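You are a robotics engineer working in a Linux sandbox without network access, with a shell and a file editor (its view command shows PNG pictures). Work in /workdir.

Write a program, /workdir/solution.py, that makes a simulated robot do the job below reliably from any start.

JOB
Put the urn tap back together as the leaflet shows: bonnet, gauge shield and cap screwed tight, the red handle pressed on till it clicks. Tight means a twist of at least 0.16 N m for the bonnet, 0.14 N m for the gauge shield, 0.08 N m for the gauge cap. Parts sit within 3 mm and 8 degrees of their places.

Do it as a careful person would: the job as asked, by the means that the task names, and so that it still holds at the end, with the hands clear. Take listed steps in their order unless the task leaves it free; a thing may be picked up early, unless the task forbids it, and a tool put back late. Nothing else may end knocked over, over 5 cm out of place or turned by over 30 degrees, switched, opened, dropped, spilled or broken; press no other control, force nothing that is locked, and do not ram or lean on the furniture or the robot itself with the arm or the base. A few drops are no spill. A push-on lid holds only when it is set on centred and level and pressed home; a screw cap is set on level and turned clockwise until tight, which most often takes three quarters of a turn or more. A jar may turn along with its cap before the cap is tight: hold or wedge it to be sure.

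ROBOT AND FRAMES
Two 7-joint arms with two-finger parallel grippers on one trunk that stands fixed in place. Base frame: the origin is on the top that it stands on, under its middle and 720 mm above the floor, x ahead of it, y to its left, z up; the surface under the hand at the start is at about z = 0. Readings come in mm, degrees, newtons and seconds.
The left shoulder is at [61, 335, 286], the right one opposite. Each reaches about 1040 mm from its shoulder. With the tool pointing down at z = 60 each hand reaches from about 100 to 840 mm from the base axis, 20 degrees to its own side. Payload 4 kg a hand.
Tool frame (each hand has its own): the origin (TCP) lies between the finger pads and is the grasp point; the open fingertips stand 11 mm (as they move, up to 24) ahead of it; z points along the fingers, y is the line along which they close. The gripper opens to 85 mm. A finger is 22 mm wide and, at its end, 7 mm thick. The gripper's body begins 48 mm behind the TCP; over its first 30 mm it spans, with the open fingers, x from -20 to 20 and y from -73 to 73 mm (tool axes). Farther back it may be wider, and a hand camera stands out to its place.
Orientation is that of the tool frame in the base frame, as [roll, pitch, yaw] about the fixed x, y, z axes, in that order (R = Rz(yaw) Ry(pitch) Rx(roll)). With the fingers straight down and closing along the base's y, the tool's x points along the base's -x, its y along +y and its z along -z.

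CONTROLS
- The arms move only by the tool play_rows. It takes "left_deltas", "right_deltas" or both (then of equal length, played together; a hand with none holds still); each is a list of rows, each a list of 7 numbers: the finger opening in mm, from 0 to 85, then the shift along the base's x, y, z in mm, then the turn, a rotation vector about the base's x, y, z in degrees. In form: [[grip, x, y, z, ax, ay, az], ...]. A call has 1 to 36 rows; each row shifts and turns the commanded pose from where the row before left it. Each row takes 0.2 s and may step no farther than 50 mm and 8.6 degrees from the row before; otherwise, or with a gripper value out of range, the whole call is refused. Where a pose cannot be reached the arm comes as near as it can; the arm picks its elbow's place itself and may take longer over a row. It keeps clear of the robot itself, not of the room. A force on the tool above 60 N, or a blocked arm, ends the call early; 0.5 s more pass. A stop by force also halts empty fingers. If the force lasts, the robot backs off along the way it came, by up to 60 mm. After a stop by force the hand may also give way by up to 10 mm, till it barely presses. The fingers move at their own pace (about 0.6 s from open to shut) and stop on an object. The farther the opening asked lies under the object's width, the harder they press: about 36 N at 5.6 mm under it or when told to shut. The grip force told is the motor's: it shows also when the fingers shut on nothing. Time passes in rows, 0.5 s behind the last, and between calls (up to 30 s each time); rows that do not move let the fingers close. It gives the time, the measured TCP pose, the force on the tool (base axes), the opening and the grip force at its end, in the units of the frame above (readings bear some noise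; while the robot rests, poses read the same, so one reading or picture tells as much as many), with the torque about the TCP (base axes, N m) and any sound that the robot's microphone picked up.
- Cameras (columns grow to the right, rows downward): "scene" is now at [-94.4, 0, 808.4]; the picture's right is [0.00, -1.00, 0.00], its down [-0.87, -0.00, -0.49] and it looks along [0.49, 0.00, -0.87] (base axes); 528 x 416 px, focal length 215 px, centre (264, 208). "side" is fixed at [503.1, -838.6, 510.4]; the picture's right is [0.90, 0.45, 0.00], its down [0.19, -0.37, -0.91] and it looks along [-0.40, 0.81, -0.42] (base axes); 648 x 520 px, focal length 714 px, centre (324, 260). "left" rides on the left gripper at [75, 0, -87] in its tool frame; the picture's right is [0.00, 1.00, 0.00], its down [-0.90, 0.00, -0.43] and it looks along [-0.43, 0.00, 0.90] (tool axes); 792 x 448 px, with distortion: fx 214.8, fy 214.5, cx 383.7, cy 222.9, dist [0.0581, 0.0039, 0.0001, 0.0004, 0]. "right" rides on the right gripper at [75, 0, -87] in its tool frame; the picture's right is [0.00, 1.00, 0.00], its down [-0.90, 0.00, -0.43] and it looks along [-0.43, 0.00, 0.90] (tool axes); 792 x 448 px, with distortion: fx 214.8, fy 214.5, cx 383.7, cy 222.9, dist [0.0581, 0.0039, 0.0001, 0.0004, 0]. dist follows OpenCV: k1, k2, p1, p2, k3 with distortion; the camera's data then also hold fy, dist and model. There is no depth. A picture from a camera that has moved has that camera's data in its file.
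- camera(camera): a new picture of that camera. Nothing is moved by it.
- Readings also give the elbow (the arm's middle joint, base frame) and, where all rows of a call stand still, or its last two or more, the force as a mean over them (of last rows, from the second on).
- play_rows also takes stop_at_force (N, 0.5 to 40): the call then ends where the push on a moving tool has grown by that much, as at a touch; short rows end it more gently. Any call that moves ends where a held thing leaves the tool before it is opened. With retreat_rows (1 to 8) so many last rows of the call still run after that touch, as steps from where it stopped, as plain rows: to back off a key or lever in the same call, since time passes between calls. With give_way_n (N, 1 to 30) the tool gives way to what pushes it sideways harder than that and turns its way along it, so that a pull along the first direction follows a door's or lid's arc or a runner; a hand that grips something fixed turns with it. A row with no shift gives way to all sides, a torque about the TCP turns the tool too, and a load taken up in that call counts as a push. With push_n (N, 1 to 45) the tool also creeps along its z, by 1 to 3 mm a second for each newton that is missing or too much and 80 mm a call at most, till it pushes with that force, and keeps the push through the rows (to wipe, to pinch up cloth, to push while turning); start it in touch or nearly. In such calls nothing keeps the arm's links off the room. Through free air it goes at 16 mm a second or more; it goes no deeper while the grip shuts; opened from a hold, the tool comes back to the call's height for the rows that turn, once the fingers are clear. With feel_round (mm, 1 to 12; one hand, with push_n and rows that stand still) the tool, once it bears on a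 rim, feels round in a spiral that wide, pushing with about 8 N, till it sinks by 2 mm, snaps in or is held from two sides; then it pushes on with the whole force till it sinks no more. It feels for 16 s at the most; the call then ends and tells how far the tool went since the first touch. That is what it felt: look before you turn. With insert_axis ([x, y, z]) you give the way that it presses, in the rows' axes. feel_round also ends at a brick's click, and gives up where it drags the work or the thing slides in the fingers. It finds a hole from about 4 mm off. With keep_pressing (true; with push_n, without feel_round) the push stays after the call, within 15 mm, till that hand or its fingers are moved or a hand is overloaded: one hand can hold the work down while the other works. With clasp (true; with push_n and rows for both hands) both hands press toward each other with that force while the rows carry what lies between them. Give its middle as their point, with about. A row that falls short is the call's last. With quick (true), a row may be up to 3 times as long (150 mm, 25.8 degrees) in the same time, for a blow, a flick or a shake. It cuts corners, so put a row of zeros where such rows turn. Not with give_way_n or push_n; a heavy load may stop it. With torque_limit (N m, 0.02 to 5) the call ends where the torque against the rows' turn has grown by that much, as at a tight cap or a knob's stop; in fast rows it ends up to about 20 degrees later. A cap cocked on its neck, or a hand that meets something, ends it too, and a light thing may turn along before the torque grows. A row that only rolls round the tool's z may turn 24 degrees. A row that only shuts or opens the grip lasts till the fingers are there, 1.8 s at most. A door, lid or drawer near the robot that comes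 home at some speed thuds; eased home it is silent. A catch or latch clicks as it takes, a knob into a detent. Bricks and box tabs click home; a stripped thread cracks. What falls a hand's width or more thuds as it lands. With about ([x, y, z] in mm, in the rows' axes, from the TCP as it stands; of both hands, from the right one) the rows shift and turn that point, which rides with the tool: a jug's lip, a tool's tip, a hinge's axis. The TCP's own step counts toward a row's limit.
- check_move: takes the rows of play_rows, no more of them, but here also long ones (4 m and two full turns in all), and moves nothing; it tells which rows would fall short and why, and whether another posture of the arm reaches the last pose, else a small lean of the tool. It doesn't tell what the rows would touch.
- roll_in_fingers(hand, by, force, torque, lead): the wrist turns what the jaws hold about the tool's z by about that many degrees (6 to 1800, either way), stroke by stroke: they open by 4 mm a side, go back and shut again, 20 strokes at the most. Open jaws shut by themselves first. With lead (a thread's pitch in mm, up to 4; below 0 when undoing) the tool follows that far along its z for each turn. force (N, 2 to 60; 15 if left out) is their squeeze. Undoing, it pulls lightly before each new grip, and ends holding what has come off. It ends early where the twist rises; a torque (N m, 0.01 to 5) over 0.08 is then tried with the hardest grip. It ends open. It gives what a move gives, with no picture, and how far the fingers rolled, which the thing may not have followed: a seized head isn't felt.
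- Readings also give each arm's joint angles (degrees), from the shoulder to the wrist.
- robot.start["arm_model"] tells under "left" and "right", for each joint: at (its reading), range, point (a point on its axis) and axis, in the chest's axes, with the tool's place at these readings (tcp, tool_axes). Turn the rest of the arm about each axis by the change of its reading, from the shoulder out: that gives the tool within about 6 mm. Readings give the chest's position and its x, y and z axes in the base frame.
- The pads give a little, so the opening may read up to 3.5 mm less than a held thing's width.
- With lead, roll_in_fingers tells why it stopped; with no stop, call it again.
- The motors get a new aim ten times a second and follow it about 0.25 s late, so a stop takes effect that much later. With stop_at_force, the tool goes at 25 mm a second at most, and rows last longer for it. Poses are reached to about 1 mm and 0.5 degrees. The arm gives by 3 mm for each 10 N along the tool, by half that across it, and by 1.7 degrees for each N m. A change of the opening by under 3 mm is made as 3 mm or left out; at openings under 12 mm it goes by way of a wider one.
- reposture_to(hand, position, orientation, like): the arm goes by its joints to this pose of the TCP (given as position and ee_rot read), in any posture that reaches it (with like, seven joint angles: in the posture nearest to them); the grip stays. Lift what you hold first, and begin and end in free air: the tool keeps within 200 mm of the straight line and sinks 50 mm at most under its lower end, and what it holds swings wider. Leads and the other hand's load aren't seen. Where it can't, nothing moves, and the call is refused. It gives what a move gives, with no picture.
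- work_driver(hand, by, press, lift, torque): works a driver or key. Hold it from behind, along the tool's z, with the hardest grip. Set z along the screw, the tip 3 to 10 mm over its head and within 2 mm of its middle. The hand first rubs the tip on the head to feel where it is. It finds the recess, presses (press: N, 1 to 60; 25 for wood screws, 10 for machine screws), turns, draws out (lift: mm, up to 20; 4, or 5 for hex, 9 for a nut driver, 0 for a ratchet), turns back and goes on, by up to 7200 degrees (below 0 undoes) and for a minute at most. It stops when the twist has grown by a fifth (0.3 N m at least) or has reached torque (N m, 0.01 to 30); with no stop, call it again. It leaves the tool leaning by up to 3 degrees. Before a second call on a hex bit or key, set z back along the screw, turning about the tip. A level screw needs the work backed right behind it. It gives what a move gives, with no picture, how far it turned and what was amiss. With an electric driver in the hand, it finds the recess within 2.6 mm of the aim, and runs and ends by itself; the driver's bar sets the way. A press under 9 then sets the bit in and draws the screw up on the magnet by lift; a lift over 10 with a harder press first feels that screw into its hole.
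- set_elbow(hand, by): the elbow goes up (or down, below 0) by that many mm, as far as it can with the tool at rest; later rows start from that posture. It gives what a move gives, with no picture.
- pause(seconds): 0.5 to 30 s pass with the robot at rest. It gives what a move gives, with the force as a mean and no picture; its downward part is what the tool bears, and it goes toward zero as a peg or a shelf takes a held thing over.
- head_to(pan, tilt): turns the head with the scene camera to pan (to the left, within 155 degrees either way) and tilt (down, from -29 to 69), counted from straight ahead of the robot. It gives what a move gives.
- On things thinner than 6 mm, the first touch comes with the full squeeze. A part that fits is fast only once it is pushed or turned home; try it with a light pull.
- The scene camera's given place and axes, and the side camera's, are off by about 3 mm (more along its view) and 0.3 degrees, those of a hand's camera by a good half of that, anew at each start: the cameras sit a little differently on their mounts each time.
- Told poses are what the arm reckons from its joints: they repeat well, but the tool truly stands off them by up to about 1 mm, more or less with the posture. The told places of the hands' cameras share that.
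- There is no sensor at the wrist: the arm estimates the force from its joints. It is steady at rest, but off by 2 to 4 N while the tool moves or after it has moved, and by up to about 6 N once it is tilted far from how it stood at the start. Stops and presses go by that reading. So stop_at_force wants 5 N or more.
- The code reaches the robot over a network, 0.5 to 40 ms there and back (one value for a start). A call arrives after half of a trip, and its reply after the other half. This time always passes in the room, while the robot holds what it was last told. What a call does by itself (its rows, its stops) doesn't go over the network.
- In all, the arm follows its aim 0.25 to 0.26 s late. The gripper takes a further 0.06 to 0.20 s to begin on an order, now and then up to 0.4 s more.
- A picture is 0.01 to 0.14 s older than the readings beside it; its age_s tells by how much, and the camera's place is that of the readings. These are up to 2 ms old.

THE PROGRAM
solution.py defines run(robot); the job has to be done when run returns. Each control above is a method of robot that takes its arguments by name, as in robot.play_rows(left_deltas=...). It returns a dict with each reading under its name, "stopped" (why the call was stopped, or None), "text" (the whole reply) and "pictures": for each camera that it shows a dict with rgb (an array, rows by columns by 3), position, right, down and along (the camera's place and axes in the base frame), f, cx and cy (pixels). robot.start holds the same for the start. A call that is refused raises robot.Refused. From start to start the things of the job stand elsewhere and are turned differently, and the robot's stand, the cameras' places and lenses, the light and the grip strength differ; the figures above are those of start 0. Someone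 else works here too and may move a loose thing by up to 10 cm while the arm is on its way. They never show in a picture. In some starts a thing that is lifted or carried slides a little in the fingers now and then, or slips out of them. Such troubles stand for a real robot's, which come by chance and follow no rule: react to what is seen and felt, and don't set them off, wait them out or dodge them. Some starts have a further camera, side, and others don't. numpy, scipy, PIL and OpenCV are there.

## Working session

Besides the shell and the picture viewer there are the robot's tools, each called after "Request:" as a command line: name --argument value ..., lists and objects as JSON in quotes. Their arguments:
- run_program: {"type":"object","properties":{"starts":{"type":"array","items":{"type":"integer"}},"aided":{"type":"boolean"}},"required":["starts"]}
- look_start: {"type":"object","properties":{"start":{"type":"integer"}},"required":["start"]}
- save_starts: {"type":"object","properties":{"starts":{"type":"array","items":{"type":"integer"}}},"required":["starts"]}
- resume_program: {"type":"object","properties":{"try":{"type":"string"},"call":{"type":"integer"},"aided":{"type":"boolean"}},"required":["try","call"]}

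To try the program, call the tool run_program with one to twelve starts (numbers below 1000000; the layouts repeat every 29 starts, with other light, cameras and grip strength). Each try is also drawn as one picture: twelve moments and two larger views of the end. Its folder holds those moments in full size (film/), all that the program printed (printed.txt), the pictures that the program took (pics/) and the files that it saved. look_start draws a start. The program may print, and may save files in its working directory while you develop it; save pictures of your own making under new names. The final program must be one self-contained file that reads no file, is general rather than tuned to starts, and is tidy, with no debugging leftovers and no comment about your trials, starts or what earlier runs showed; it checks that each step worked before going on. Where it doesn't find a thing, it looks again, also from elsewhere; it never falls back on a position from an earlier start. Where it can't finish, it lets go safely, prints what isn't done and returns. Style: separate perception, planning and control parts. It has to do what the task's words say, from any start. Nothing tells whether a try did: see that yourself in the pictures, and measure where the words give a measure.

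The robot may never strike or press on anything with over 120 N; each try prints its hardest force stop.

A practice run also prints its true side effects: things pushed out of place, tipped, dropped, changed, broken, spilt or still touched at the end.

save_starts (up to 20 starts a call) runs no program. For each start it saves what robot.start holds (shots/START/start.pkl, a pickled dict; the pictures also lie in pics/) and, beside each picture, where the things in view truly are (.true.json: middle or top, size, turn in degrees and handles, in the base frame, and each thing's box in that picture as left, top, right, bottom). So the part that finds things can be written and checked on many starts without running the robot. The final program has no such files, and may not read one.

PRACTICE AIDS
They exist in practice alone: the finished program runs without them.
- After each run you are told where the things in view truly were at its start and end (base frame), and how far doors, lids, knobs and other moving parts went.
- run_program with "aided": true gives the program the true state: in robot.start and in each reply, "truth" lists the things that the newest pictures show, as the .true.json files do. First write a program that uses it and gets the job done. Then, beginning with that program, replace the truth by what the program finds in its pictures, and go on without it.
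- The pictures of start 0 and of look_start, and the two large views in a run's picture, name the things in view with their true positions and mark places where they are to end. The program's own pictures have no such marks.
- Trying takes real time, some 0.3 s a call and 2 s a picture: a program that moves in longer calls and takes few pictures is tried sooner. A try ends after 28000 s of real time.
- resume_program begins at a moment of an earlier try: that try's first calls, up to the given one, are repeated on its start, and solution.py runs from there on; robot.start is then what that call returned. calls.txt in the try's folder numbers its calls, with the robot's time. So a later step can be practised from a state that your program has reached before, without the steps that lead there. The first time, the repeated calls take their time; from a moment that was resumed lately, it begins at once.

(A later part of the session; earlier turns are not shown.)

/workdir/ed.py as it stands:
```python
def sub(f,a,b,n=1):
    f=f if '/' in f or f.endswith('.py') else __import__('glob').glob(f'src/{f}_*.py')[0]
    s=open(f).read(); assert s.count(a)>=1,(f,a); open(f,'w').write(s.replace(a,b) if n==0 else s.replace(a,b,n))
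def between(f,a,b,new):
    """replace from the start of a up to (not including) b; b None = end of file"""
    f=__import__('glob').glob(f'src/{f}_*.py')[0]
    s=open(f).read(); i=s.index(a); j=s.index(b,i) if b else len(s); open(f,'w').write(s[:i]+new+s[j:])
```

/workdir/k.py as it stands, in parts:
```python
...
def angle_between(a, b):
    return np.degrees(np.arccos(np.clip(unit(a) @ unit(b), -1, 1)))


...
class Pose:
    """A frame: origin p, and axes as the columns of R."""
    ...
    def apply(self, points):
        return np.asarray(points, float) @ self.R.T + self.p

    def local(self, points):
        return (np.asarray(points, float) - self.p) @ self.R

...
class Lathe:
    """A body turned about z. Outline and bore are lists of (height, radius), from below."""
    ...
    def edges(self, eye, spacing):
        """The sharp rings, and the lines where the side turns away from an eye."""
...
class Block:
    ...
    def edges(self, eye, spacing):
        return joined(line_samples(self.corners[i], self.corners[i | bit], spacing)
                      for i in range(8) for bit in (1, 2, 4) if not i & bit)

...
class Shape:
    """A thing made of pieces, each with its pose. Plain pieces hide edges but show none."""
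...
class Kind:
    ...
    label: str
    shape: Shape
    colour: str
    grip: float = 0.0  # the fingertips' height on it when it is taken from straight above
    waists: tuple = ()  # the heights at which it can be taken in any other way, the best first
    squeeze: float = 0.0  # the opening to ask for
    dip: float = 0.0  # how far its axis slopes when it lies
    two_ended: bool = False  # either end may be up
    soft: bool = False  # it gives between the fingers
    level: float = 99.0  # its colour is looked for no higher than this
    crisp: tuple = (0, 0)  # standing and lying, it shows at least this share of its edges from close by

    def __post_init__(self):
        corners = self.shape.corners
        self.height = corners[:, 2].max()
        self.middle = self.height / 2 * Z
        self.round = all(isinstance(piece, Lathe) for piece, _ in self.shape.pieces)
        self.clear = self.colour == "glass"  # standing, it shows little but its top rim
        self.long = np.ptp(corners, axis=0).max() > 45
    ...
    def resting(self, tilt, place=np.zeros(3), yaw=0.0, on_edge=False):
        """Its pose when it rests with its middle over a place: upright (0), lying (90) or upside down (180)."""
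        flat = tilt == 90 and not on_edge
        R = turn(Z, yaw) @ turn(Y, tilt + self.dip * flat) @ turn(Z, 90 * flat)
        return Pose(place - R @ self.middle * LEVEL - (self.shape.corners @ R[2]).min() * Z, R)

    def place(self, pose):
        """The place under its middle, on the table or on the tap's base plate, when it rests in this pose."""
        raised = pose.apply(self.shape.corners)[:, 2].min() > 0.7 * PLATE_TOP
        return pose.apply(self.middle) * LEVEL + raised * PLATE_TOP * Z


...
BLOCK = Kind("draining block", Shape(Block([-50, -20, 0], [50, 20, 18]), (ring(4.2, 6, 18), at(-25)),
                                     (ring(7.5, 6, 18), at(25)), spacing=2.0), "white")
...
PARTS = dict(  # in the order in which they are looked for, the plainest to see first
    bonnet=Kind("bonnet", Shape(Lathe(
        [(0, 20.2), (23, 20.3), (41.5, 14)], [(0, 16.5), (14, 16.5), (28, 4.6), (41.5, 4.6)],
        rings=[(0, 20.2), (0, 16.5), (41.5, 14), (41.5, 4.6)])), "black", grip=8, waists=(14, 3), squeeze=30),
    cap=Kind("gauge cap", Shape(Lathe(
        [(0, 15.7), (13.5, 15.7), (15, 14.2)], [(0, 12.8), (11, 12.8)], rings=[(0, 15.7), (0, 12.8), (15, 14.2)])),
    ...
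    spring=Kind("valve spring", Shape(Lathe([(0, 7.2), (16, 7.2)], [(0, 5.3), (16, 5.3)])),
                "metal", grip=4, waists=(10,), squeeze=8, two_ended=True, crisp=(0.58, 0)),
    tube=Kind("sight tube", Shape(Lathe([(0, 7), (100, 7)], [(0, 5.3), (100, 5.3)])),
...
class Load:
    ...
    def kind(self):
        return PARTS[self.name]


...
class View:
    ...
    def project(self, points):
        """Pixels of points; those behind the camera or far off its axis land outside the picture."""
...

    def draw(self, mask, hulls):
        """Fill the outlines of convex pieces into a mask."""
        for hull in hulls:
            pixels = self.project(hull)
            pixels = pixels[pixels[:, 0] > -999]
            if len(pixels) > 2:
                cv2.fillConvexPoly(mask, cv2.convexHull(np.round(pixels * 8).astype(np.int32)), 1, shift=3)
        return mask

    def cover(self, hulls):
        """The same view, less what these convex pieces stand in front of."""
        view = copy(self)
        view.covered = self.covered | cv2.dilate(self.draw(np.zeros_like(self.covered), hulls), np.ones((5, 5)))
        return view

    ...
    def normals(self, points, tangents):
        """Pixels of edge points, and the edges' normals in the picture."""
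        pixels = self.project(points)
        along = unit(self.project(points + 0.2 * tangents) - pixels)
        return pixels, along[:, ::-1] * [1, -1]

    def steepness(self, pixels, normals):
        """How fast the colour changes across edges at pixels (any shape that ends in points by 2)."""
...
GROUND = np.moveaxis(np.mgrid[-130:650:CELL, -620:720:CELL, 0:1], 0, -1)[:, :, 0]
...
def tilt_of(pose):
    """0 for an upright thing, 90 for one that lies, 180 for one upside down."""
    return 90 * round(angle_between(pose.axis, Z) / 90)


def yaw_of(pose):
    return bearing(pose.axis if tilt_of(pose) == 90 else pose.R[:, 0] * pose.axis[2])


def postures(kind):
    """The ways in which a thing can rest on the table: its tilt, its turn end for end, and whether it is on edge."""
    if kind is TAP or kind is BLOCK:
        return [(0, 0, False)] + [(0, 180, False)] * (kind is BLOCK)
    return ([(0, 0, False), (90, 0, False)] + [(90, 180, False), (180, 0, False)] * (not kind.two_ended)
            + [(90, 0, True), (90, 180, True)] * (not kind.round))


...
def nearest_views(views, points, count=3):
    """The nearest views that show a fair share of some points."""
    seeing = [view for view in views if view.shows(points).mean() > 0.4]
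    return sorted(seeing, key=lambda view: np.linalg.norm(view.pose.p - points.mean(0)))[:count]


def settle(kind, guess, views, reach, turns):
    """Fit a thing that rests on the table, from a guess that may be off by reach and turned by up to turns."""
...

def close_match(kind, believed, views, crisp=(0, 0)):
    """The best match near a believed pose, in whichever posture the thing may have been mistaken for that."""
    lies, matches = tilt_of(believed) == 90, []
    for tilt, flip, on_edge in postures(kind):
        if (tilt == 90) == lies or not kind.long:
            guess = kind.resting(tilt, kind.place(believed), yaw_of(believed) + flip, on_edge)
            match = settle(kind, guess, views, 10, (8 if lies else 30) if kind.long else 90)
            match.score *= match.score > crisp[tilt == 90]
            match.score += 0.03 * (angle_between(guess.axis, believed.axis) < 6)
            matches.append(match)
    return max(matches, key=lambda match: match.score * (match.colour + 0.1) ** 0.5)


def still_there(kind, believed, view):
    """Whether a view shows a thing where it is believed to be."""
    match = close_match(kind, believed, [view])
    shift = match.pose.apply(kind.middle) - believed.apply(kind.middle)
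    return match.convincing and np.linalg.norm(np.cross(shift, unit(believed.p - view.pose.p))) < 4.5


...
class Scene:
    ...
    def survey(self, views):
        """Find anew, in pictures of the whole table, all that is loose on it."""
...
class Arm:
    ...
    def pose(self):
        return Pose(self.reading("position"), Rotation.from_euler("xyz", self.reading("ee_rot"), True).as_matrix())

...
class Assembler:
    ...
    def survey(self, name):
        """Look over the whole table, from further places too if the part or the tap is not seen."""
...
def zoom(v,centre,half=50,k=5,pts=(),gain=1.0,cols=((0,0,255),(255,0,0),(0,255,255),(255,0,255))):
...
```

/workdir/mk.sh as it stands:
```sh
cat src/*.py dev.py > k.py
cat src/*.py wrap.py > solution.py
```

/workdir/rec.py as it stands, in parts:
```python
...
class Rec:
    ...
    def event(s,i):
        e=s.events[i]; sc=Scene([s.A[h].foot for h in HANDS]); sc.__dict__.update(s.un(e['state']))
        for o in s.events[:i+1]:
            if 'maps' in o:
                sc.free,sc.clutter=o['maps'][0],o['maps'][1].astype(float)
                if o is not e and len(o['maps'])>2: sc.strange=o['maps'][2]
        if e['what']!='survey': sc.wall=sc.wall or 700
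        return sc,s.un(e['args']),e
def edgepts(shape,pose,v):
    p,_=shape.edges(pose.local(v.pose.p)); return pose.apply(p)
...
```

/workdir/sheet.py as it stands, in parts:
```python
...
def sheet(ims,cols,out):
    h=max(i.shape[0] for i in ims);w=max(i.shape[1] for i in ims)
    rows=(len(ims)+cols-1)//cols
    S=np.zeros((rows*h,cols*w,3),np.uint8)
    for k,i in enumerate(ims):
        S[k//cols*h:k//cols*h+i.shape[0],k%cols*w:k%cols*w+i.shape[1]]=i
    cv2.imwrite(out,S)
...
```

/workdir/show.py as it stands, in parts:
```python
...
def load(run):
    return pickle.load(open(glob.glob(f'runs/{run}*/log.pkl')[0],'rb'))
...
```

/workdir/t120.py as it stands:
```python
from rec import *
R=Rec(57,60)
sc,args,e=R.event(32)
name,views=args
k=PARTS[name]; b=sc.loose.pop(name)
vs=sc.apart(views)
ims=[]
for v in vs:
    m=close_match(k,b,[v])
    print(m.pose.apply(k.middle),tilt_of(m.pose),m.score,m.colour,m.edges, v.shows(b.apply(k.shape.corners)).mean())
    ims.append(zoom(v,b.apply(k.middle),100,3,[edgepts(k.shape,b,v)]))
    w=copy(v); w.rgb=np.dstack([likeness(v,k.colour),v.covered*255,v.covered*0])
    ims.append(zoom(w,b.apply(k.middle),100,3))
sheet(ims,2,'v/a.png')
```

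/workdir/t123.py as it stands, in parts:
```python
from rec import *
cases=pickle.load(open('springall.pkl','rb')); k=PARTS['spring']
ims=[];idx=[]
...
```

View /workdir/v/a.png

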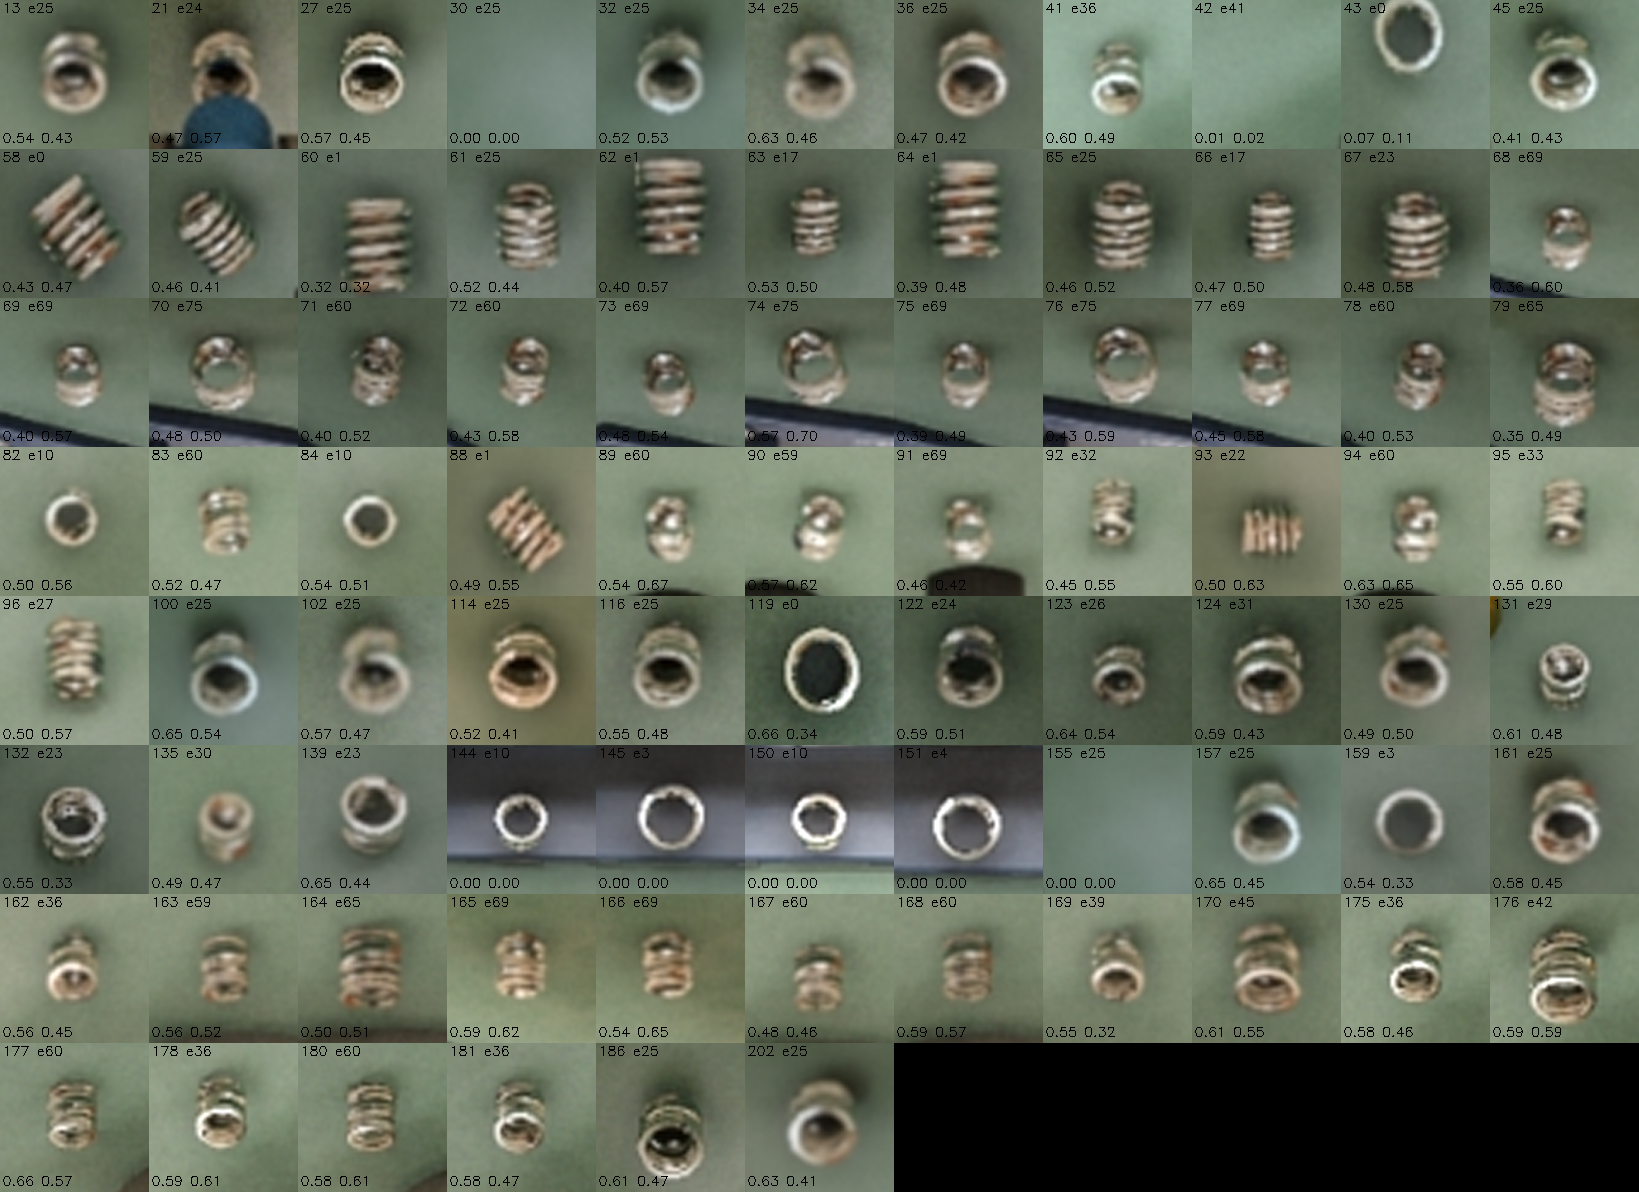

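```bash
cd /workdir && cat src/b_shapes.py
```

```text
# ======================================================================================
# Shapes
# ======================================================================================


def line_samples(a, b, spacing):
    """Points along a straight edge, with their tangents."""
    a, b = np.asarray(a, float), np.asarray(b, float)
    n = max(int(np.linalg.norm(b - a) / spacing), 1)
    return a + (np.arange(n)[:, None] + 0.5) / n * (b - a), np.tile(unit(b - a), (n, 1))


def ring_samples(radius, height, spacing):
    """Points round a circle about z, with their tangents."""
    a = np.linspace(0, 2 * np.pi, max(int(2 * np.pi * radius / spacing), 12), endpoint=False)
    return (np.column_stack([radius * np.cos(a), radius * np.sin(a), np.full(len(a), height)]),
            np.column_stack([-np.sin(a), np.cos(a), 0 * a]))


def joined(samples):
    return tuple(np.concatenate(column) for column in zip(*samples))


def box_distance(beyond):
    """Distance from a box, given how far points lie beyond it in each direction; below 0 inside."""
    return np.linalg.norm(np.maximum(beyond, 0), axis=-1) + np.minimum(beyond.max(-1), 0)


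class Lathe:
    """A body turned about z. Outline and bore are lists of (height, radius), from below."""

    def __init__(self, outline, bore=(), rings=None, sides=True):
        self.outline = np.array(outline, float)
        self.bore = np.array(bore, float).reshape(-1, 2)
        ends = self.outline[[0, -1], 0]
        self.rings = rings or list(outline) + [(h, r) for h, r in bore if h in ends]
        self.sides = sides

    def radius(self, height):
        return np.interp(height, *self.outline.T, left=-1, right=-1)

    def inside(self, points):
        r, h = np.hypot(points[..., 0], points[..., 1]), points[..., 2]
        solid = r < self.radius(h)
        return solid & (r > np.interp(h, *self.bore.T, left=-1, right=-1)) if len(self.bore) else solid

    def distance(self, points):
        """From points to the cylinder that encloses it."""
        h = points[..., 2]
        return box_distance(np.stack([np.hypot(points[..., 0], points[..., 1]) - self.outline[:, 1].max(),
                                      np.maximum(self.outline[0, 0] - h, h - self.outline[-1, 0])], -1))

    def edges(self, eye, spacing):
        """The sharp rings, and the lines where the side turns away from an eye."""
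        samples = [ring_samples(r, h, spacing) for h, r in self.rings]
        for (h0, r0), (h1, r1) in zip(self.outline, self.outline[1:]):
            if self.sides and h1 - h0 > spacing:
                cosine = (r0 + (r1 - r0) / (h1 - h0) * (eye[2] - h0)) / max(np.hypot(*eye[:2]), 1e-6)
                for side in (-1, 1) if abs(cosine) < 1 else ():
                    out = heading(bearing(eye) + side * np.degrees(np.arccos(cosine)))
                    samples.append(line_samples(r0 * out + h0 * Z, r1 * out + h1 * Z, spacing))
        return joined(samples)

    def hulls(self):
        """Convex pieces, each as its corner points."""
        around = np.array([heading(a) for a in range(0, 360, 20)])
        return [np.vstack([r0 * around + h0 * Z, r1 * around + h1 * Z])
                for (h0, r0), (h1, r1) in zip(self.outline, self.outline[1:]) if h1 > h0]


class Block:
    """A box from corner low to corner high; its width along x may flare toward the top."""

    def __init__(self, low, high, flare=0.0):
        self.low, self.high, self.flare = np.array(low, float), np.array(high, float), flare
        self.corners = np.array([[x + side * flare * top, y, z] for side, x in ((-1, low[0]), (1, high[0]))
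                                 for y in (low[1], high[1]) for top, z in enumerate((low[2], high[2]))], float)

    def inside(self, points):
        more = self.flare * (points[..., 2:] - self.low[2]) / (self.high[2] - self.low[2]) * X
        return ((points > self.low - more) & (points < self.high + more)).all(-1)

    def distance(self, points):
        return box_distance(np.maximum(self.corners.min(0) - points, points - self.corners.max(0)))

    def skin(self, spacing):
        """Points that cover its faces."""
        grid = np.stack(np.meshgrid(*[np.linspace(a, b, int(np.ceil((b - a) / spacing)) + 1)
                                      for a, b in zip(self.low, self.high)]), -1).reshape(-1, 3)
        return grid[((grid == self.low) | (grid == self.high)).any(1)]

    def edges(self, eye, spacing):
        return joined(line_samples(self.corners[i], self.corners[i | bit], spacing)
                      for i in range(8) for bit in (1, 2, 4) if not i & bit)

    def hulls(self):
        return [self.corners]


class Shape:
    """A thing made of pieces, each with its pose. Plain pieces hide edges but show none."""

    def __init__(self, *pieces, plain=(), spacing=1.2):
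        def posed(group):
            return [piece if isinstance(piece, tuple) else (piece, at()) for piece in group]
        self.drawn, self.spacing, self.filters = posed(pieces), spacing, []
        self.pieces = self.drawn + posed(plain)
        self.hulls = [pose.apply(hull) for piece, pose in self.pieces for hull in piece.hulls()]
        self.corners = np.vstack(self.hulls)

    def inside(self, points):
        return np.any([piece.inside(pose.local(points)) for piece, pose in self.pieces], axis=0)

    def distance(self, points):
        return np.min([piece.distance(pose.local(points)) for piece, pose in self.pieces], axis=0)

    def placed(self, pose):
        """Its convex pieces when it has this pose."""
        return [pose.apply(hull) for hull in self.hulls]

    def hides(self, points, eye):
        """Whether the thing stands between points and an eye."""
        steps = np.concatenate([np.arange(0.7, 12, 1.2), np.arange(12, 130, 2.5)])
        return self.inside(points[:, None] + unit(eye - points)[:, None] * steps[:, None]).any(1)

    def only(self, wanted):
        """The same shape, showing only the edge points for which wanted(points, eye) holds."""
        shape = copy(self)
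        shape.filters = self.filters + [wanted]
        return shape

    def finer(self):
        """The same shape with twice as many edge points, for a close look."""
        shape = copy(self)
        shape.spacing = self.spacing / 2
        return shape

    def behind(self, other, pose):
        """The same shape, less the edges that another one hides, whose pose is given in this one's frame."""
        return self.only(lambda points, eye: ~other.hides(pose.local(points), pose.local(eye)))

    def edges(self, eye):
        """Points and tangents of the edges that an eye sees."""
        samples = []
        for piece, pose in self.drawn:
            points, tangents = piece.edges(pose.local(eye), self.spacing)
            samples.append((pose.apply(points), tangents @ pose.R.T))
        points, tangents = joined(samples)
        for wanted in self.filters + [lambda points, eye: ~self.hides(points, eye)]:
            kept = wanted(points, eye)
            points, tangents = points[kept], tangents[kept]
        return points, tangents
```

```bash
cd /workdir && cat > t124.py <<'E'
from rec import *
cases=pickle.load(open('springall.pkl','rb')); k=PARTS['spring']
COILS=Shape(Lathe([(0, 7.2), (16, 7.2)], [(0, 5.3), (16, 5.3)],rings=list(product(range(0,17,1),(5.3,7.2))),sides=False),spacing=1.0)
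def grain(pose,views):
    a=b=0
    for v in views:
        p,t=COILS.edges(pose.local(v.pose.p))
        px,n=v.normals(pose.apply(p),t@pose.R.T)
        a+=v.steepness(px,n).mean(); b+=v.steepness(px,n[:,::-1]*[1,-1]).mean()
    return a/(a+b+1e-6)
lying=set(range(58,80))|set(range(88,97)); skip={30,42,43,155,144,145,150,151}
out=[]
for j,c in enumerate(cases):
    if j in skip: continue
    b=Pose(*c['b']); vs=c['views']; v=vs[-1]
    elev=angle_between(v.pose.p-b.p,Z)
    row=[j,j in lying,elev,len(vs)]
    for V in ([v],vs):
        s=[settle(k,k.resting(t,k.place(b),yaw_of(b)),V,10,90) for t in (0,90)]
        V=nearest_views(V,b.apply(k.shape.corners))
        row+=[m.score for m in s]+[grain(m.pose,V) for m in s]+[m.colour for m in s]
    out.append(row)
    for v in vs: v.cache={}
out=np.array(out,float); np.save('sp.npy',out)
for r in out:
    if r[1] or r[4]<r[5]+0.12 or r[6]<r[7]+0.05: print('%3d L%d e%2.0f n%d | sc %.2f %.2f gr %.2f %.2f co %.2f %.2f | sc %.2f %.2f gr %.2f %.2f co %.2f %.2f'%tuple(r))
E
time python t124.py
```

```text
 13 L0 e25 n2 | sc 0.54 0.43 gr 0.82 0.73 co 0.78 0.72 | sc 0.74 0.38 gr 0.95 0.55 co 0.82 0.68
 21 L0 e24 n2 | sc 0.47 0.57 gr 0.84 0.62 co 0.57 0.25 | sc 0.62 0.35 gr 0.96 0.51 co 0.62 0.58
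 27 L0 e25 n2 | sc 0.57 0.45 gr 0.90 0.74 co 0.70 0.64 | sc 0.67 0.36 gr 0.95 0.55 co 0.70 0.56
 32 L0 e25 n2 | sc 0.52 0.53 gr 0.89 0.59 co 0.70 0.62 | sc 0.81 0.43 gr 0.96 0.58 co 0.67 0.56
 36 L0 e25 n2 | sc 0.47 0.42 gr 0.92 0.69 co 0.79 0.70 | sc 0.81 0.41 gr 0.96 0.49 co 0.83 0.63
 41 L0 e36 n1 | sc 0.60 0.49 gr 0.75 0.46 co 0.62 0.58 | sc 0.60 0.49 gr 0.75 0.46 co 0.62 0.58
 45 L0 e25 n3 | sc 0.41 0.43 gr 0.86 0.60 co 0.72 0.53 | sc 0.80 0.31 gr 0.97 0.50 co 0.71 0.55
 58 L1 e 0 n1 | sc 0.43 0.47 gr 0.63 0.75 co 0.65 0.55 | sc 0.43 0.47 gr 0.63 0.75 co 0.65 0.55
 59 L1 e25 n2 | sc 0.46 0.41 gr 0.56 0.80 co 0.58 0.58 | sc 0.47 0.41 gr 0.59 0.74 co 0.56 0.57
 60 L1 e 1 n1 | sc 0.32 0.32 gr 0.63 0.83 co 0.52 0.53 | sc 0.32 0.32 gr 0.63 0.83 co 0.52 0.53
 61 L1 e25 n2 | sc 0.52 0.44 gr 0.62 0.71 co 0.73 0.70 | sc 0.45 0.39 gr 0.56 0.74 co 0.68 0.63
 62 L1 e 1 n1 | sc 0.40 0.57 gr 0.64 0.77 co 0.61 0.61 | sc 0.40 0.57 gr 0.64 0.77 co 0.61 0.61
 63 L1 e17 n2 | sc 0.53 0.50 gr 0.70 0.71 co 0.75 0.65 | sc 0.44 0.44 gr 0.60 0.30 co 0.70 0.58
 64 L1 e 1 n3 | sc 0.39 0.48 gr 0.59 0.78 co 0.57 0.54 | sc 0.40 0.44 gr 0.60 0.73 co 0.65 0.61
 65 L1 e25 n4 | sc 0.46 0.52 gr 0.72 0.32 co 0.73 0.65 | sc 0.36 0.42 gr 0.59 0.78 co 0.65 0.61
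 66 L1 e17 n5 | sc 0.47 0.50 gr 0.66 0.68 co 0.72 0.60 | sc 0.40 0.44 gr 0.60 0.77 co 0.63 0.61
 67 L1 e23 n6 | sc 0.48 0.58 gr 0.80 0.30 co 0.60 0.62 | sc 0.44 0.44 gr 0.58 0.78 co 0.63 0.61
 68 L1 e69 n1 | sc 0.36 0.60 gr 0.73 0.66 co 0.50 0.71 | sc 0.36 0.60 gr 0.73 0.66 co 0.50 0.71
 69 L1 e69 n1 | sc 0.40 0.57 gr 0.68 0.61 co 0.62 0.75 | sc 0.40 0.57 gr 0.68 0.61 co 0.62 0.75
 70 L1 e75 n2 | sc 0.48 0.50 gr 0.69 0.76 co 0.57 0.63 | sc 0.39 0.57 gr 0.68 0.66 co 0.61 0.69
 71 L1 e60 n2 | sc 0.40 0.52 gr 0.66 0.61 co 0.74 0.83 | sc 0.40 0.44 gr 0.67 0.69 co 0.65 0.72
 72 L1 e60 n2 | sc 0.43 0.58 gr 0.64 0.66 co 0.72 0.74 | sc 0.39 0.48 gr 0.66 0.64 co 0.72 0.77
 73 L1 e69 n3 | sc 0.48 0.54 gr 0.62 0.65 co 0.57 0.71 | sc 0.44 0.53 gr 0.63 0.65 co 0.71 0.74
 74 L1 e75 n4 | sc 0.57 0.70 gr 0.68 0.83 co 0.62 0.69 | sc 0.41 0.47 gr 0.65 0.67 co 0.65 0.73
 75 L1 e69 n2 | sc 0.39 0.49 gr 0.62 0.71 co 0.66 0.76 | sc 0.39 0.55 gr 0.66 0.75 co 0.60 0.71
 76 L1 e75 n3 | sc 0.43 0.59 gr 0.67 0.79 co 0.66 0.71 | sc 0.32 0.52 gr 0.68 0.75 co 0.53 0.71
 77 L1 e69 n4 | sc 0.45 0.58 gr 0.61 0.62 co 0.62 0.67 | sc 0.30 0.45 gr 0.68 0.76 co 0.52 0.69
 78 L1 e60 n5 | sc 0.40 0.53 gr 0.65 0.63 co 0.69 0.71 | sc 0.30 0.42 gr 0.68 0.75 co 0.52 0.69
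 79 L1 e65 n6 | sc 0.35 0.49 gr 0.74 0.72 co 0.61 0.72 | sc 0.31 0.47 gr 0.71 0.75 co 0.56 0.71
 82 L0 e10 n1 | sc 0.50 0.56 gr 0.95 0.56 co 0.61 0.56 | sc 0.50 0.56 gr 0.95 0.56 co 0.61 0.56
 83 L0 e60 n2 | sc 0.52 0.47 gr 0.69 0.47 co 0.77 0.70 | sc 0.62 0.47 gr 0.85 0.55 co 0.69 0.63
 84 L0 e10 n3 | sc 0.54 0.51 gr 0.98 0.54 co 0.55 0.46 | sc 0.66 0.45 gr 0.91 0.54 co 0.65 0.58
 88 L1 e 1 n1 | sc 0.49 0.55 gr 0.71 0.66 co 0.67 0.60 | sc 0.49 0.55 gr 0.71 0.66 co 0.67 0.60
 89 L1 e60 n2 | sc 0.54 0.67 gr 0.69 0.65 co 0.53 0.60 | sc 0.42 0.43 gr 0.70 0.67 co 0.50 0.59
 90 L1 e59 n3 | sc 0.57 0.62 gr 0.71 0.64 co 0.53 0.62 | sc 0.47 0.50 gr 0.70 0.64 co 0.50 0.60
 91 L1 e69 n4 | sc 0.46 0.42 gr 0.71 0.71 co 0.39 0.50 | sc 0.41 0.51 gr 0.67 0.67 co 0.44 0.56
 92 L1 e32 n5 | sc 0.45 0.55 gr 0.52 0.51 co 0.50 0.36 | sc 0.38 0.52 gr 0.68 0.67 co 0.46 0.56
 93 L1 e22 n2 | sc 0.50 0.63 gr 0.67 0.60 co 0.61 0.66 | sc 0.51 0.56 gr 0.62 0.58 co 0.60 0.59
 94 L1 e60 n2 | sc 0.63 0.65 gr 0.74 0.63 co 0.54 0.62 | sc 0.53 0.58 gr 0.70 0.59 co 0.56 0.62
 95 L1 e33 n1 | sc 0.55 0.60 gr 0.59 0.63 co 0.49 0.50 | sc 0.55 0.60 gr 0.59 0.63 co 0.49 0.50
 96 L1 e27 n2 | sc 0.50 0.57 gr 0.70 0.63 co 0.55 0.61 | sc 0.54 0.57 gr 0.64 0.63 co 0.54 0.56
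100 L0 e25 n2 | sc 0.65 0.54 gr 0.87 0.57 co 0.88 0.77 | sc 0.66 0.43 gr 0.96 0.55 co 0.85 0.69
102 L0 e25 n2 | sc 0.57 0.47 gr 0.86 0.51 co 0.85 0.72 | sc 0.69 0.42 gr 0.96 0.47 co 0.86 0.63
114 L0 e25 n2 | sc 0.52 0.41 gr 0.90 0.46 co 0.51 0.43 | sc 0.75 0.51 gr 0.97 0.48 co 0.54 0.38
116 L0 e25 n2 | sc 0.55 0.48 gr 0.88 0.52 co 0.83 0.79 | sc 0.78 0.34 gr 0.96 0.49 co 0.76 0.61
122 L0 e24 n2 | sc 0.59 0.51 gr 0.85 0.60 co 0.61 0.52 | sc 0.78 0.40 gr 0.96 0.56 co 0.69 0.56
123 L0 e26 n1 | sc 0.64 0.54 gr 0.80 0.48 co 0.71 0.70 | sc 0.64 0.54 gr 0.80 0.48 co 0.71 0.70
130 L0 e25 n2 | sc 0.49 0.50 gr 0.87 0.55 co 0.82 0.73 | sc 0.70 0.33 gr 0.95 0.46 co 0.77 0.60
135 L0 e30 n1 | sc 0.49 0.47 gr 0.74 0.59 co 0.82 0.79 | sc 0.49 0.47 gr 0.74 0.59 co 0.82 0.79
162 L0 e36 n1 | sc 0.56 0.45 gr 0.79 0.63 co 0.74 0.68 | sc 0.56 0.45 gr 0.79 0.63 co 0.74 0.68
163 L0 e59 n2 | sc 0.56 0.52 gr 0.73 0.67 co 0.77 0.74 | sc 0.56 0.38 gr 0.76 0.64 co 0.75 0.70
164 L0 e65 n3 | sc 0.50 0.51 gr 0.70 0.61 co 0.77 0.68 | sc 0.55 0.39 gr 0.75 0.38 co 0.75 0.72
165 L0 e69 n4 | sc 0.59 0.62 gr 0.56 0.58 co 0.89 0.90 | sc 0.51 0.49 gr 0.69 0.47 co 0.79 0.77
166 L0 e69 n2 | sc 0.54 0.65 gr 0.69 0.46 co 0.84 0.86 | sc 0.54 0.71 gr 0.62 0.54 co 0.87 0.85
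167 L0 e60 n3 | sc 0.48 0.46 gr 0.74 0.60 co 0.60 0.76 | sc 0.49 0.56 gr 0.66 0.57 co 0.83 0.73
168 L0 e60 n2 | sc 0.59 0.57 gr 0.73 0.69 co 0.70 0.73 | sc 0.54 0.43 gr 0.74 0.61 co 0.70 0.71
170 L0 e45 n4 | sc 0.61 0.55 gr 0.82 0.64 co 0.80 0.78 | sc 0.56 0.45 gr 0.77 0.64 co 0.75 0.72
176 L0 e42 n2 | sc 0.59 0.59 gr 0.78 0.61 co 0.64 0.59 | sc 0.55 0.52 gr 0.76 0.65 co 0.59 0.50
177 L0 e60 n3 | sc 0.66 0.57 gr 0.73 0.44 co 0.81 0.71 | sc 0.59 0.48 gr 0.82 0.63 co 0.70 0.57
178 L0 e36 n4 | sc 0.59 0.61 gr 0.85 0.40 co 0.62 0.56 | sc 0.57 0.56 gr 0.76 0.39 co 0.58 0.57
180 L0 e60 n6 | sc 0.58 0.61 gr 0.76 0.69 co 0.81 0.71 | sc 0.69 0.56 gr 0.84 0.68 co 0.66 0.63
181 L0 e36 n7 | sc 0.58 0.47 gr 0.80 0.68 co 0.70 0.58 | sc 0.58 0.48 gr 0.76 0.34 co 0.58 0.58
186 L0 e25 n2 | sc 0.61 0.47 gr 0.70 0.72 co 0.44 0.59 | sc 0.68 0.38 gr 0.96 0.51 co 0.64 0.57
real	1m24.033s
user	1m19.479s
sys	0m3.154s
```

```bash
cd /workdir && cat > t125.py <<'E'
exec(open('t124.py').read().split('out=[]')[0])
old=np.load('sp.npy'); hard={int(r[0]) for r in old if r[1] or r[12]<0.9}
out=[]
for j,c in enumerate(cases):
    if j not in hard: continue
    b=Pose(*c['b']); V=c['views']; v=V[-1]
    elev=angle_between(v.pose.p-b.p,Z)
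    s=[settle(k,k.resting(0,k.place(b),0),V,10,90)]+[settle(k,k.resting(90,k.place(b),yaw_of(b)+y),V,10,22) for y in (0,45,90,135)]
    V=nearest_views(V,b.apply(k.shape.corners))
    g=[grain(m.pose,V) for m in s]
    me=[m.score*(m.colour+.1)**.5*x**3 for m,x in zip(s,g)]
    i=1+np.argmax(me[1:])
    print(j,int(j in lying),'e%2.0f n%d'%(elev,len(V)),'st %.2f %.2f ly %.2f %.2f yaw %4.0f'%(s[0].score,g[0],s[i].score,g[i],yaw_of(s[i].pose)%180),'ratio %.2f'%(me[0]/me[i]), s[i].pose.apply(k.middle) if j in lying else '')
    for v in c['views']: v.cache={}
E
time python t125.py
```

```text
41 0 e36 n1 st 0.60 0.75 ly 0.42 0.77 yaw  111 ratio 1.51 
58 1 e 0 n1 st 0.43 0.63 ly 0.48 0.73 yaw  138 ratio 0.62 [198.98 -93.28   7.02]
59 1 e25 n2 st 0.47 0.59 ly 0.53 0.75 yaw  137 ratio 0.42 [199.27 -92.88   7.21]
60 1 e 1 n1 st 0.37 0.69 ly 0.33 0.82 yaw   14 ratio 0.67 [409.47 338.38   7.06]
61 1 e25 n2 st 0.44 0.56 ly 0.48 0.78 yaw   16 ratio 0.35 [409.05 339.83   7.28]
62 1 e 1 n1 st 0.41 0.64 ly 0.55 0.77 yaw  134 ratio 0.43 [170.65  11.5    7.07]
63 1 e17 n2 st 0.43 0.60 ly 0.43 0.77 yaw  140 ratio 0.53 [166.55  11.72   7.03]
64 1 e 1 n3 st 0.40 0.60 ly 0.44 0.73 yaw  133 ratio 0.52 [168.48   9.34   7.  ]
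65 1 e25 n3 st 0.37 0.59 ly 0.42 0.78 yaw  134 ratio 0.39 [169.75  10.6    7.12]
66 1 e17 n3 st 0.37 0.60 ly 0.44 0.77 yaw  134 ratio 0.42 [169.85  10.69   7.12]
67 1 e23 n3 st 0.44 0.58 ly 0.44 0.78 yaw  134 ratio 0.42 [169.97  10.75   6.93]
68 1 e69 n1 st 0.34 0.73 ly 0.60 0.66 yaw   42 ratio 0.67 [168.82 -49.9    7.02]
69 1 e69 n1 st 0.39 0.68 ly 0.57 0.61 yaw   40 ratio 0.88 [171.03 -48.18   7.14]
70 1 e75 n2 st 0.39 0.68 ly 0.57 0.66 yaw   41 ratio 0.72 [170.75 -48.15   7.11]
71 1 e60 n2 st 0.41 0.67 ly 0.52 0.67 yaw   42 ratio 0.76 [168.58 -49.83   7.47]
72 1 e60 n2 st 0.44 0.66 ly 0.49 0.64 yaw   34 ratio 0.93 [169.36 -49.73   7.15]
73 1 e69 n3 st 0.42 0.64 ly 0.53 0.65 yaw   36 ratio 0.74 [169.25 -49.86   7.15]
74 1 e75 n3 st 0.41 0.65 ly 0.47 0.67 yaw   36 ratio 0.78 [170.81 -47.85   7.26]
75 1 e69 n2 st 0.40 0.65 ly 0.53 0.75 yaw   39 ratio 0.47 [172.68 -46.74   7.09]
76 1 e75 n3 st 0.30 0.68 ly 0.43 0.75 yaw   48 ratio 0.44 [173.86 -46.41   7.05]
77 1 e69 n3 st 0.29 0.68 ly 0.44 0.75 yaw   48 ratio 0.43 [173.89 -46.39   7.03]
78 1 e60 n3 st 0.29 0.68 ly 0.42 0.75 yaw   48 ratio 0.44 [174.   -46.22   7.03]
79 1 e65 n3 st 0.31 0.71 ly 0.47 0.75 yaw   44 ratio 0.48 [173.13 -46.42   6.9 ]
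83 0 e60 n2 st 0.60 0.85 ly 0.52 0.58 yaw  157 ratio 3.90 
88 1 e 1 n1 st 0.49 0.71 ly 0.52 0.65 yaw  147 ratio 1.33 [188.24 -38.53   7.1 ]
89 1 e60 n2 st 0.44 0.70 ly 0.45 0.68 yaw  158 ratio 0.98 [189.56 -38.19   7.34]
90 1 e59 n3 st 0.46 0.70 ly 0.55 0.66 yaw  150 ratio 0.95 [189.27 -36.97   7.42]
91 1 e69 n3 st 0.42 0.68 ly 0.49 0.67 yaw  148 ratio 0.80 [189.45 -36.6    7.15]
92 1 e32 n3 st 0.37 0.67 ly 0.52 0.67 yaw  149 ratio 0.66 [189.33 -36.55   7.16]
93 1 e22 n2 st 0.52 0.62 ly 0.52 0.59 yaw   63 ratio 1.21 [190.24 -38.11   7.24]
94 1 e60 n2 st 0.41 0.68 ly 0.58 0.59 yaw  150 ratio 0.96 [189.73 -37.24   7.33]
95 1 e33 n1 st 0.54 0.60 ly 0.60 0.63 yaw  147 ratio 0.77 [190.81 -38.25   7.08]
96 1 e27 n2 st 0.53 0.65 ly 0.57 0.63 yaw  147 ratio 0.99 [189.9  -38.37   7.11]
123 0 e26 n1 st 0.64 0.80 ly 0.42 0.68 yaw   96 ratio 2.55 
124 0 e31 n2 st 0.60 0.83 ly 0.39 0.74 yaw   96 ratio 2.25 
127 0 e29 n1 st 0.73 0.80 ly 0.46 0.69 yaw  115 ratio 2.53 
128 0 e23 n2 st 0.73 0.82 ly 0.41 0.70 yaw  100 ratio 3.05 
131 0 e29 n1 st 0.61 0.80 ly 0.71 0.62 yaw  172 ratio 1.92 
132 0 e23 n2 st 0.60 0.84 ly 0.42 0.65 yaw   75 ratio 3.14 
135 0 e30 n1 st 0.49 0.74 ly 0.53 0.59 yaw   87 ratio 1.88 
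138 0 e29 n1 st 0.76 0.79 ly 0.46 0.67 yaw  141 ratio 2.87 
139 0 e23 n2 st 0.71 0.83 ly 0.49 0.61 yaw  155 ratio 3.88 
162 0 e36 n1 st 0.56 0.79 ly 0.45 0.61 yaw  135 ratio 2.78 
163 0 e59 n2 st 0.56 0.76 ly 0.38 0.65 yaw  146 ratio 2.41 
164 0 e65 n3 st 0.55 0.74 ly 0.39 0.61 yaw  158 ratio 2.69 
165 0 e69 n3 st 0.52 0.69 ly 0.47 0.59 yaw  140 ratio 1.85 
166 0 e69 n2 st 0.53 0.62 ly 0.71 0.58 yaw  141 ratio 0.94 
167 0 e60 n3 st 0.49 0.66 ly 0.56 0.57 yaw  140 ratio 1.46 
168 0 e60 n2 st 0.53 0.74 ly 0.45 0.63 yaw  146 ratio 1.92 
169 0 e39 n3 st 0.51 0.78 ly 0.43 0.62 yaw  156 ratio 2.38 
170 0 e45 n3 st 0.56 0.78 ly 0.45 0.64 yaw  155 ratio 2.23 
175 0 e36 n1 st 0.58 0.84 ly 0.49 0.70 yaw  136 ratio 2.12 
176 0 e42 n2 st 0.55 0.76 ly 0.39 0.79 yaw  160 ratio 1.32 
177 0 e60 n3 st 0.64 0.81 ly 0.48 0.63 yaw  124 ratio 3.12 
178 0 e36 n3 st 0.57 0.76 ly 0.55 0.70 yaw  127 ratio 1.26 
179 0 e13 n3 st 0.57 0.76 ly 0.55 0.68 yaw  133 ratio 1.36 
180 0 e60 n3 st 0.68 0.84 ly 0.40 0.82 yaw  155 ratio 2.11 
181 0 e36 n3 st 0.57 0.76 ly 0.39 0.81 yaw  155 ratio 1.27 
182 0 e12 n3 st 0.56 0.76 ly 0.41 0.80 yaw  157 ratio 1.22 
183 0 e36 n1 st 0.70 0.80 ly 0.47 0.66 yaw  129 ratio 2.90 
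184 0 e41 n2 st 0.71 0.84 ly 0.51 0.64 yaw  159 ratio 3.12 
real	0m44.823s
user	0m41.972s
sys	0m1.345s
```

```bash
cd /workdir && cat ed.py && cat > fix13.py <<'E'
from ed import *
sub('c','''    soft: bool = False  # it gives between the fingers
''','''    soft: bool = False  # it gives between the fingers
    coils: Shape = None  # lines that run the way its wire does
''')
sub('c','''                "metal", grip=4, waists=(10,), squeeze=8, two_ended=True, crisp=(0.58, 0)),''',
'''                "metal", grip=4, waists=(10,), squeeze=8, two_ended=True, coils=Shape(Lathe(
                    [(0, 7.2), (16, 7.2)], [(0, 5.3), (16, 5.3)], list(product(range(17), (5.3, 7.2))), sides=False))),''')
between('g','def close_match','def still_there','''def grain(kind, pose, views):
    """How well the lines in the pictures run along a coiled thing's wire, when it has this pose."""
    across = along = 1e-6
    for view in nearest_views(views, pose.apply(kind.shape.corners)):
        points, tangents = kind.coils.edges(pose.local(view.pose.p))
        pixels, normals = view.normals(pose.apply(points), tangents @ pose.R.T)
        across += view.steepness(pixels, normals).mean()
        along += view.steepness(pixels, normals[:, ::-1] * [1, -1]).mean()
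    return across / (across + along) - 0.035 * (not tilt_of(pose))  # a round outline alone speaks for standing


def close_match(kind, believed, views, crisp=(0, 0)):
    """The best match near a believed pose, in whichever posture the thing may have been mistaken for that."""
    def merit(match):
        return match.score * (match.colour + 0.1) ** 0.5 * (grain(kind, match.pose, views) ** 3 if kind.coils else 1)

    lies, matches = tilt_of(believed) == 90, []
    turns = (8 if lies else 30) if kind.long else 22 if kind.coils else 90
    for tilt, flip, on_edge in postures(kind) + [(90, flip, False) for flip in (45, 90, 135) if kind.coils]:
        if (tilt == 90) == lies or not kind.long:
            guess = kind.resting(tilt, kind.place(believed), yaw_of(believed) + flip, on_edge)
            match = settle(kind, guess, views, 10, turns)
            match.score *= match.score > crisp[tilt == 90]
            match.score += 0.03 * (angle_between(guess.axis, believed.axis) < 6)
            matches.append(match)
    return max(matches, key=merit)


''')
between('d','    def draw(self','    def cover','''    def ahead(self, hull):
        """The corners of a convex piece; if it reaches behind the camera, points all through its part in front."""
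        front = self.pose.local(hull)[:, 2] > 2
        if front.all() or not front.any():
            return hull[front]
        points = np.linspace(hull[front][:, None], hull, 24).reshape(-1, 3)
        return points[self.pose.local(points)[:, 2] > 2]

    def draw(self, mask, hulls):
        """Fill the outlines of convex pieces into a mask."""
        for points in map(self.ahead, hulls):
            if len(points):
                cv2.fillConvexPoly(mask, cv2.convexHull(np.round(self.project(points) * 8).astype(np.int32)), 1, shift=3)
        return mask

''')
E
python fix13.py && sh mk.sh && python t120.py && cat > t126.py <<'E'
from rec import *
R=Rec(57,56)
print([(i,e['what']) for i,e in enumerate(R.events)])
i=[i for i,e in enumerate(R.events) if e['what']=='survey'][2]
sc,args,e=R.event(i)
sc.strange=np.zeros(GROUND.shape[:2],bool) if sc.strange is None else sc.strange
sc.survey(args[0])
k=PARTS['stem'];b=sc.loose['stem']
print(b.p,b.apply(52*Z),sc.block.local(b.apply([[0,0,0],[0,0,52]])))
vs=nearest_views(args[0],b.apply(k.shape.corners),2)
sheet([zoom(v,b.apply(k.middle),100,4,[edgepts(k.shape,b,v)[::4],edgepts(BLOCK.shape,sc.block,v)[::3]]) for v in vs],2,'v/b.png')
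pickle.dump(sc,open('sc56.pkl','wb'))
E
python t126.py
```

```text
def sub(f,a,b,n=1):
    f=f if '/' in f or f.endswith('.py') else __import__('glob').glob(f'src/{f}_*.py')[0]
    s=open(f).read(); assert s.count(a)>=1,(f,a); open(f,'w').write(s.replace(a,b) if n==0 else s.replace(a,b,n))
def between(f,a,b,new):
    """replace from the start of a up to (not including) b; b None = end of file"""
    f=__import__('glob').glob(f'src/{f}_*.py')[0]
    s=open(f).read(); i=s.index(a); j=s.index(b,i) if b else len(s); open(f,'w').write(s[:i]+new+s[j:])
[ 97.15 -35.95  20.46] 0 1.03 0.4262256224670116 97 1.0
[ 97.15 -35.95  20.75] 0 0.03 0.0 0 0.0
[(0, 'survey'), (1, 'sight'), (2, 'sight'), (3, 'sight_load'), (4, 'sight_load'), (5, 'sight'), (6, 'sight'), (7, 'sight_load'), (8, 'sight_load'), (9, 'sight_target'), (10, 'sight_load'), (11, 'sight_fitted'), (12, 'sight'), (13, 'sight'), (14, 'survey'), (15, 'survey'), (16, 'survey'), (17, 'survey'), (18, 'survey'), (19, 'survey'), (20, 'survey'), (21, 'survey'), (22, 'survey'), (23, 'survey'), (24, 'survey'), (25, 'survey')]
[202.83 209.59   9.98] [207.71 261.     3.91] [[ 33.21 -39.73   9.6 ]
 [-16.48 -25.65   3.54]]
```

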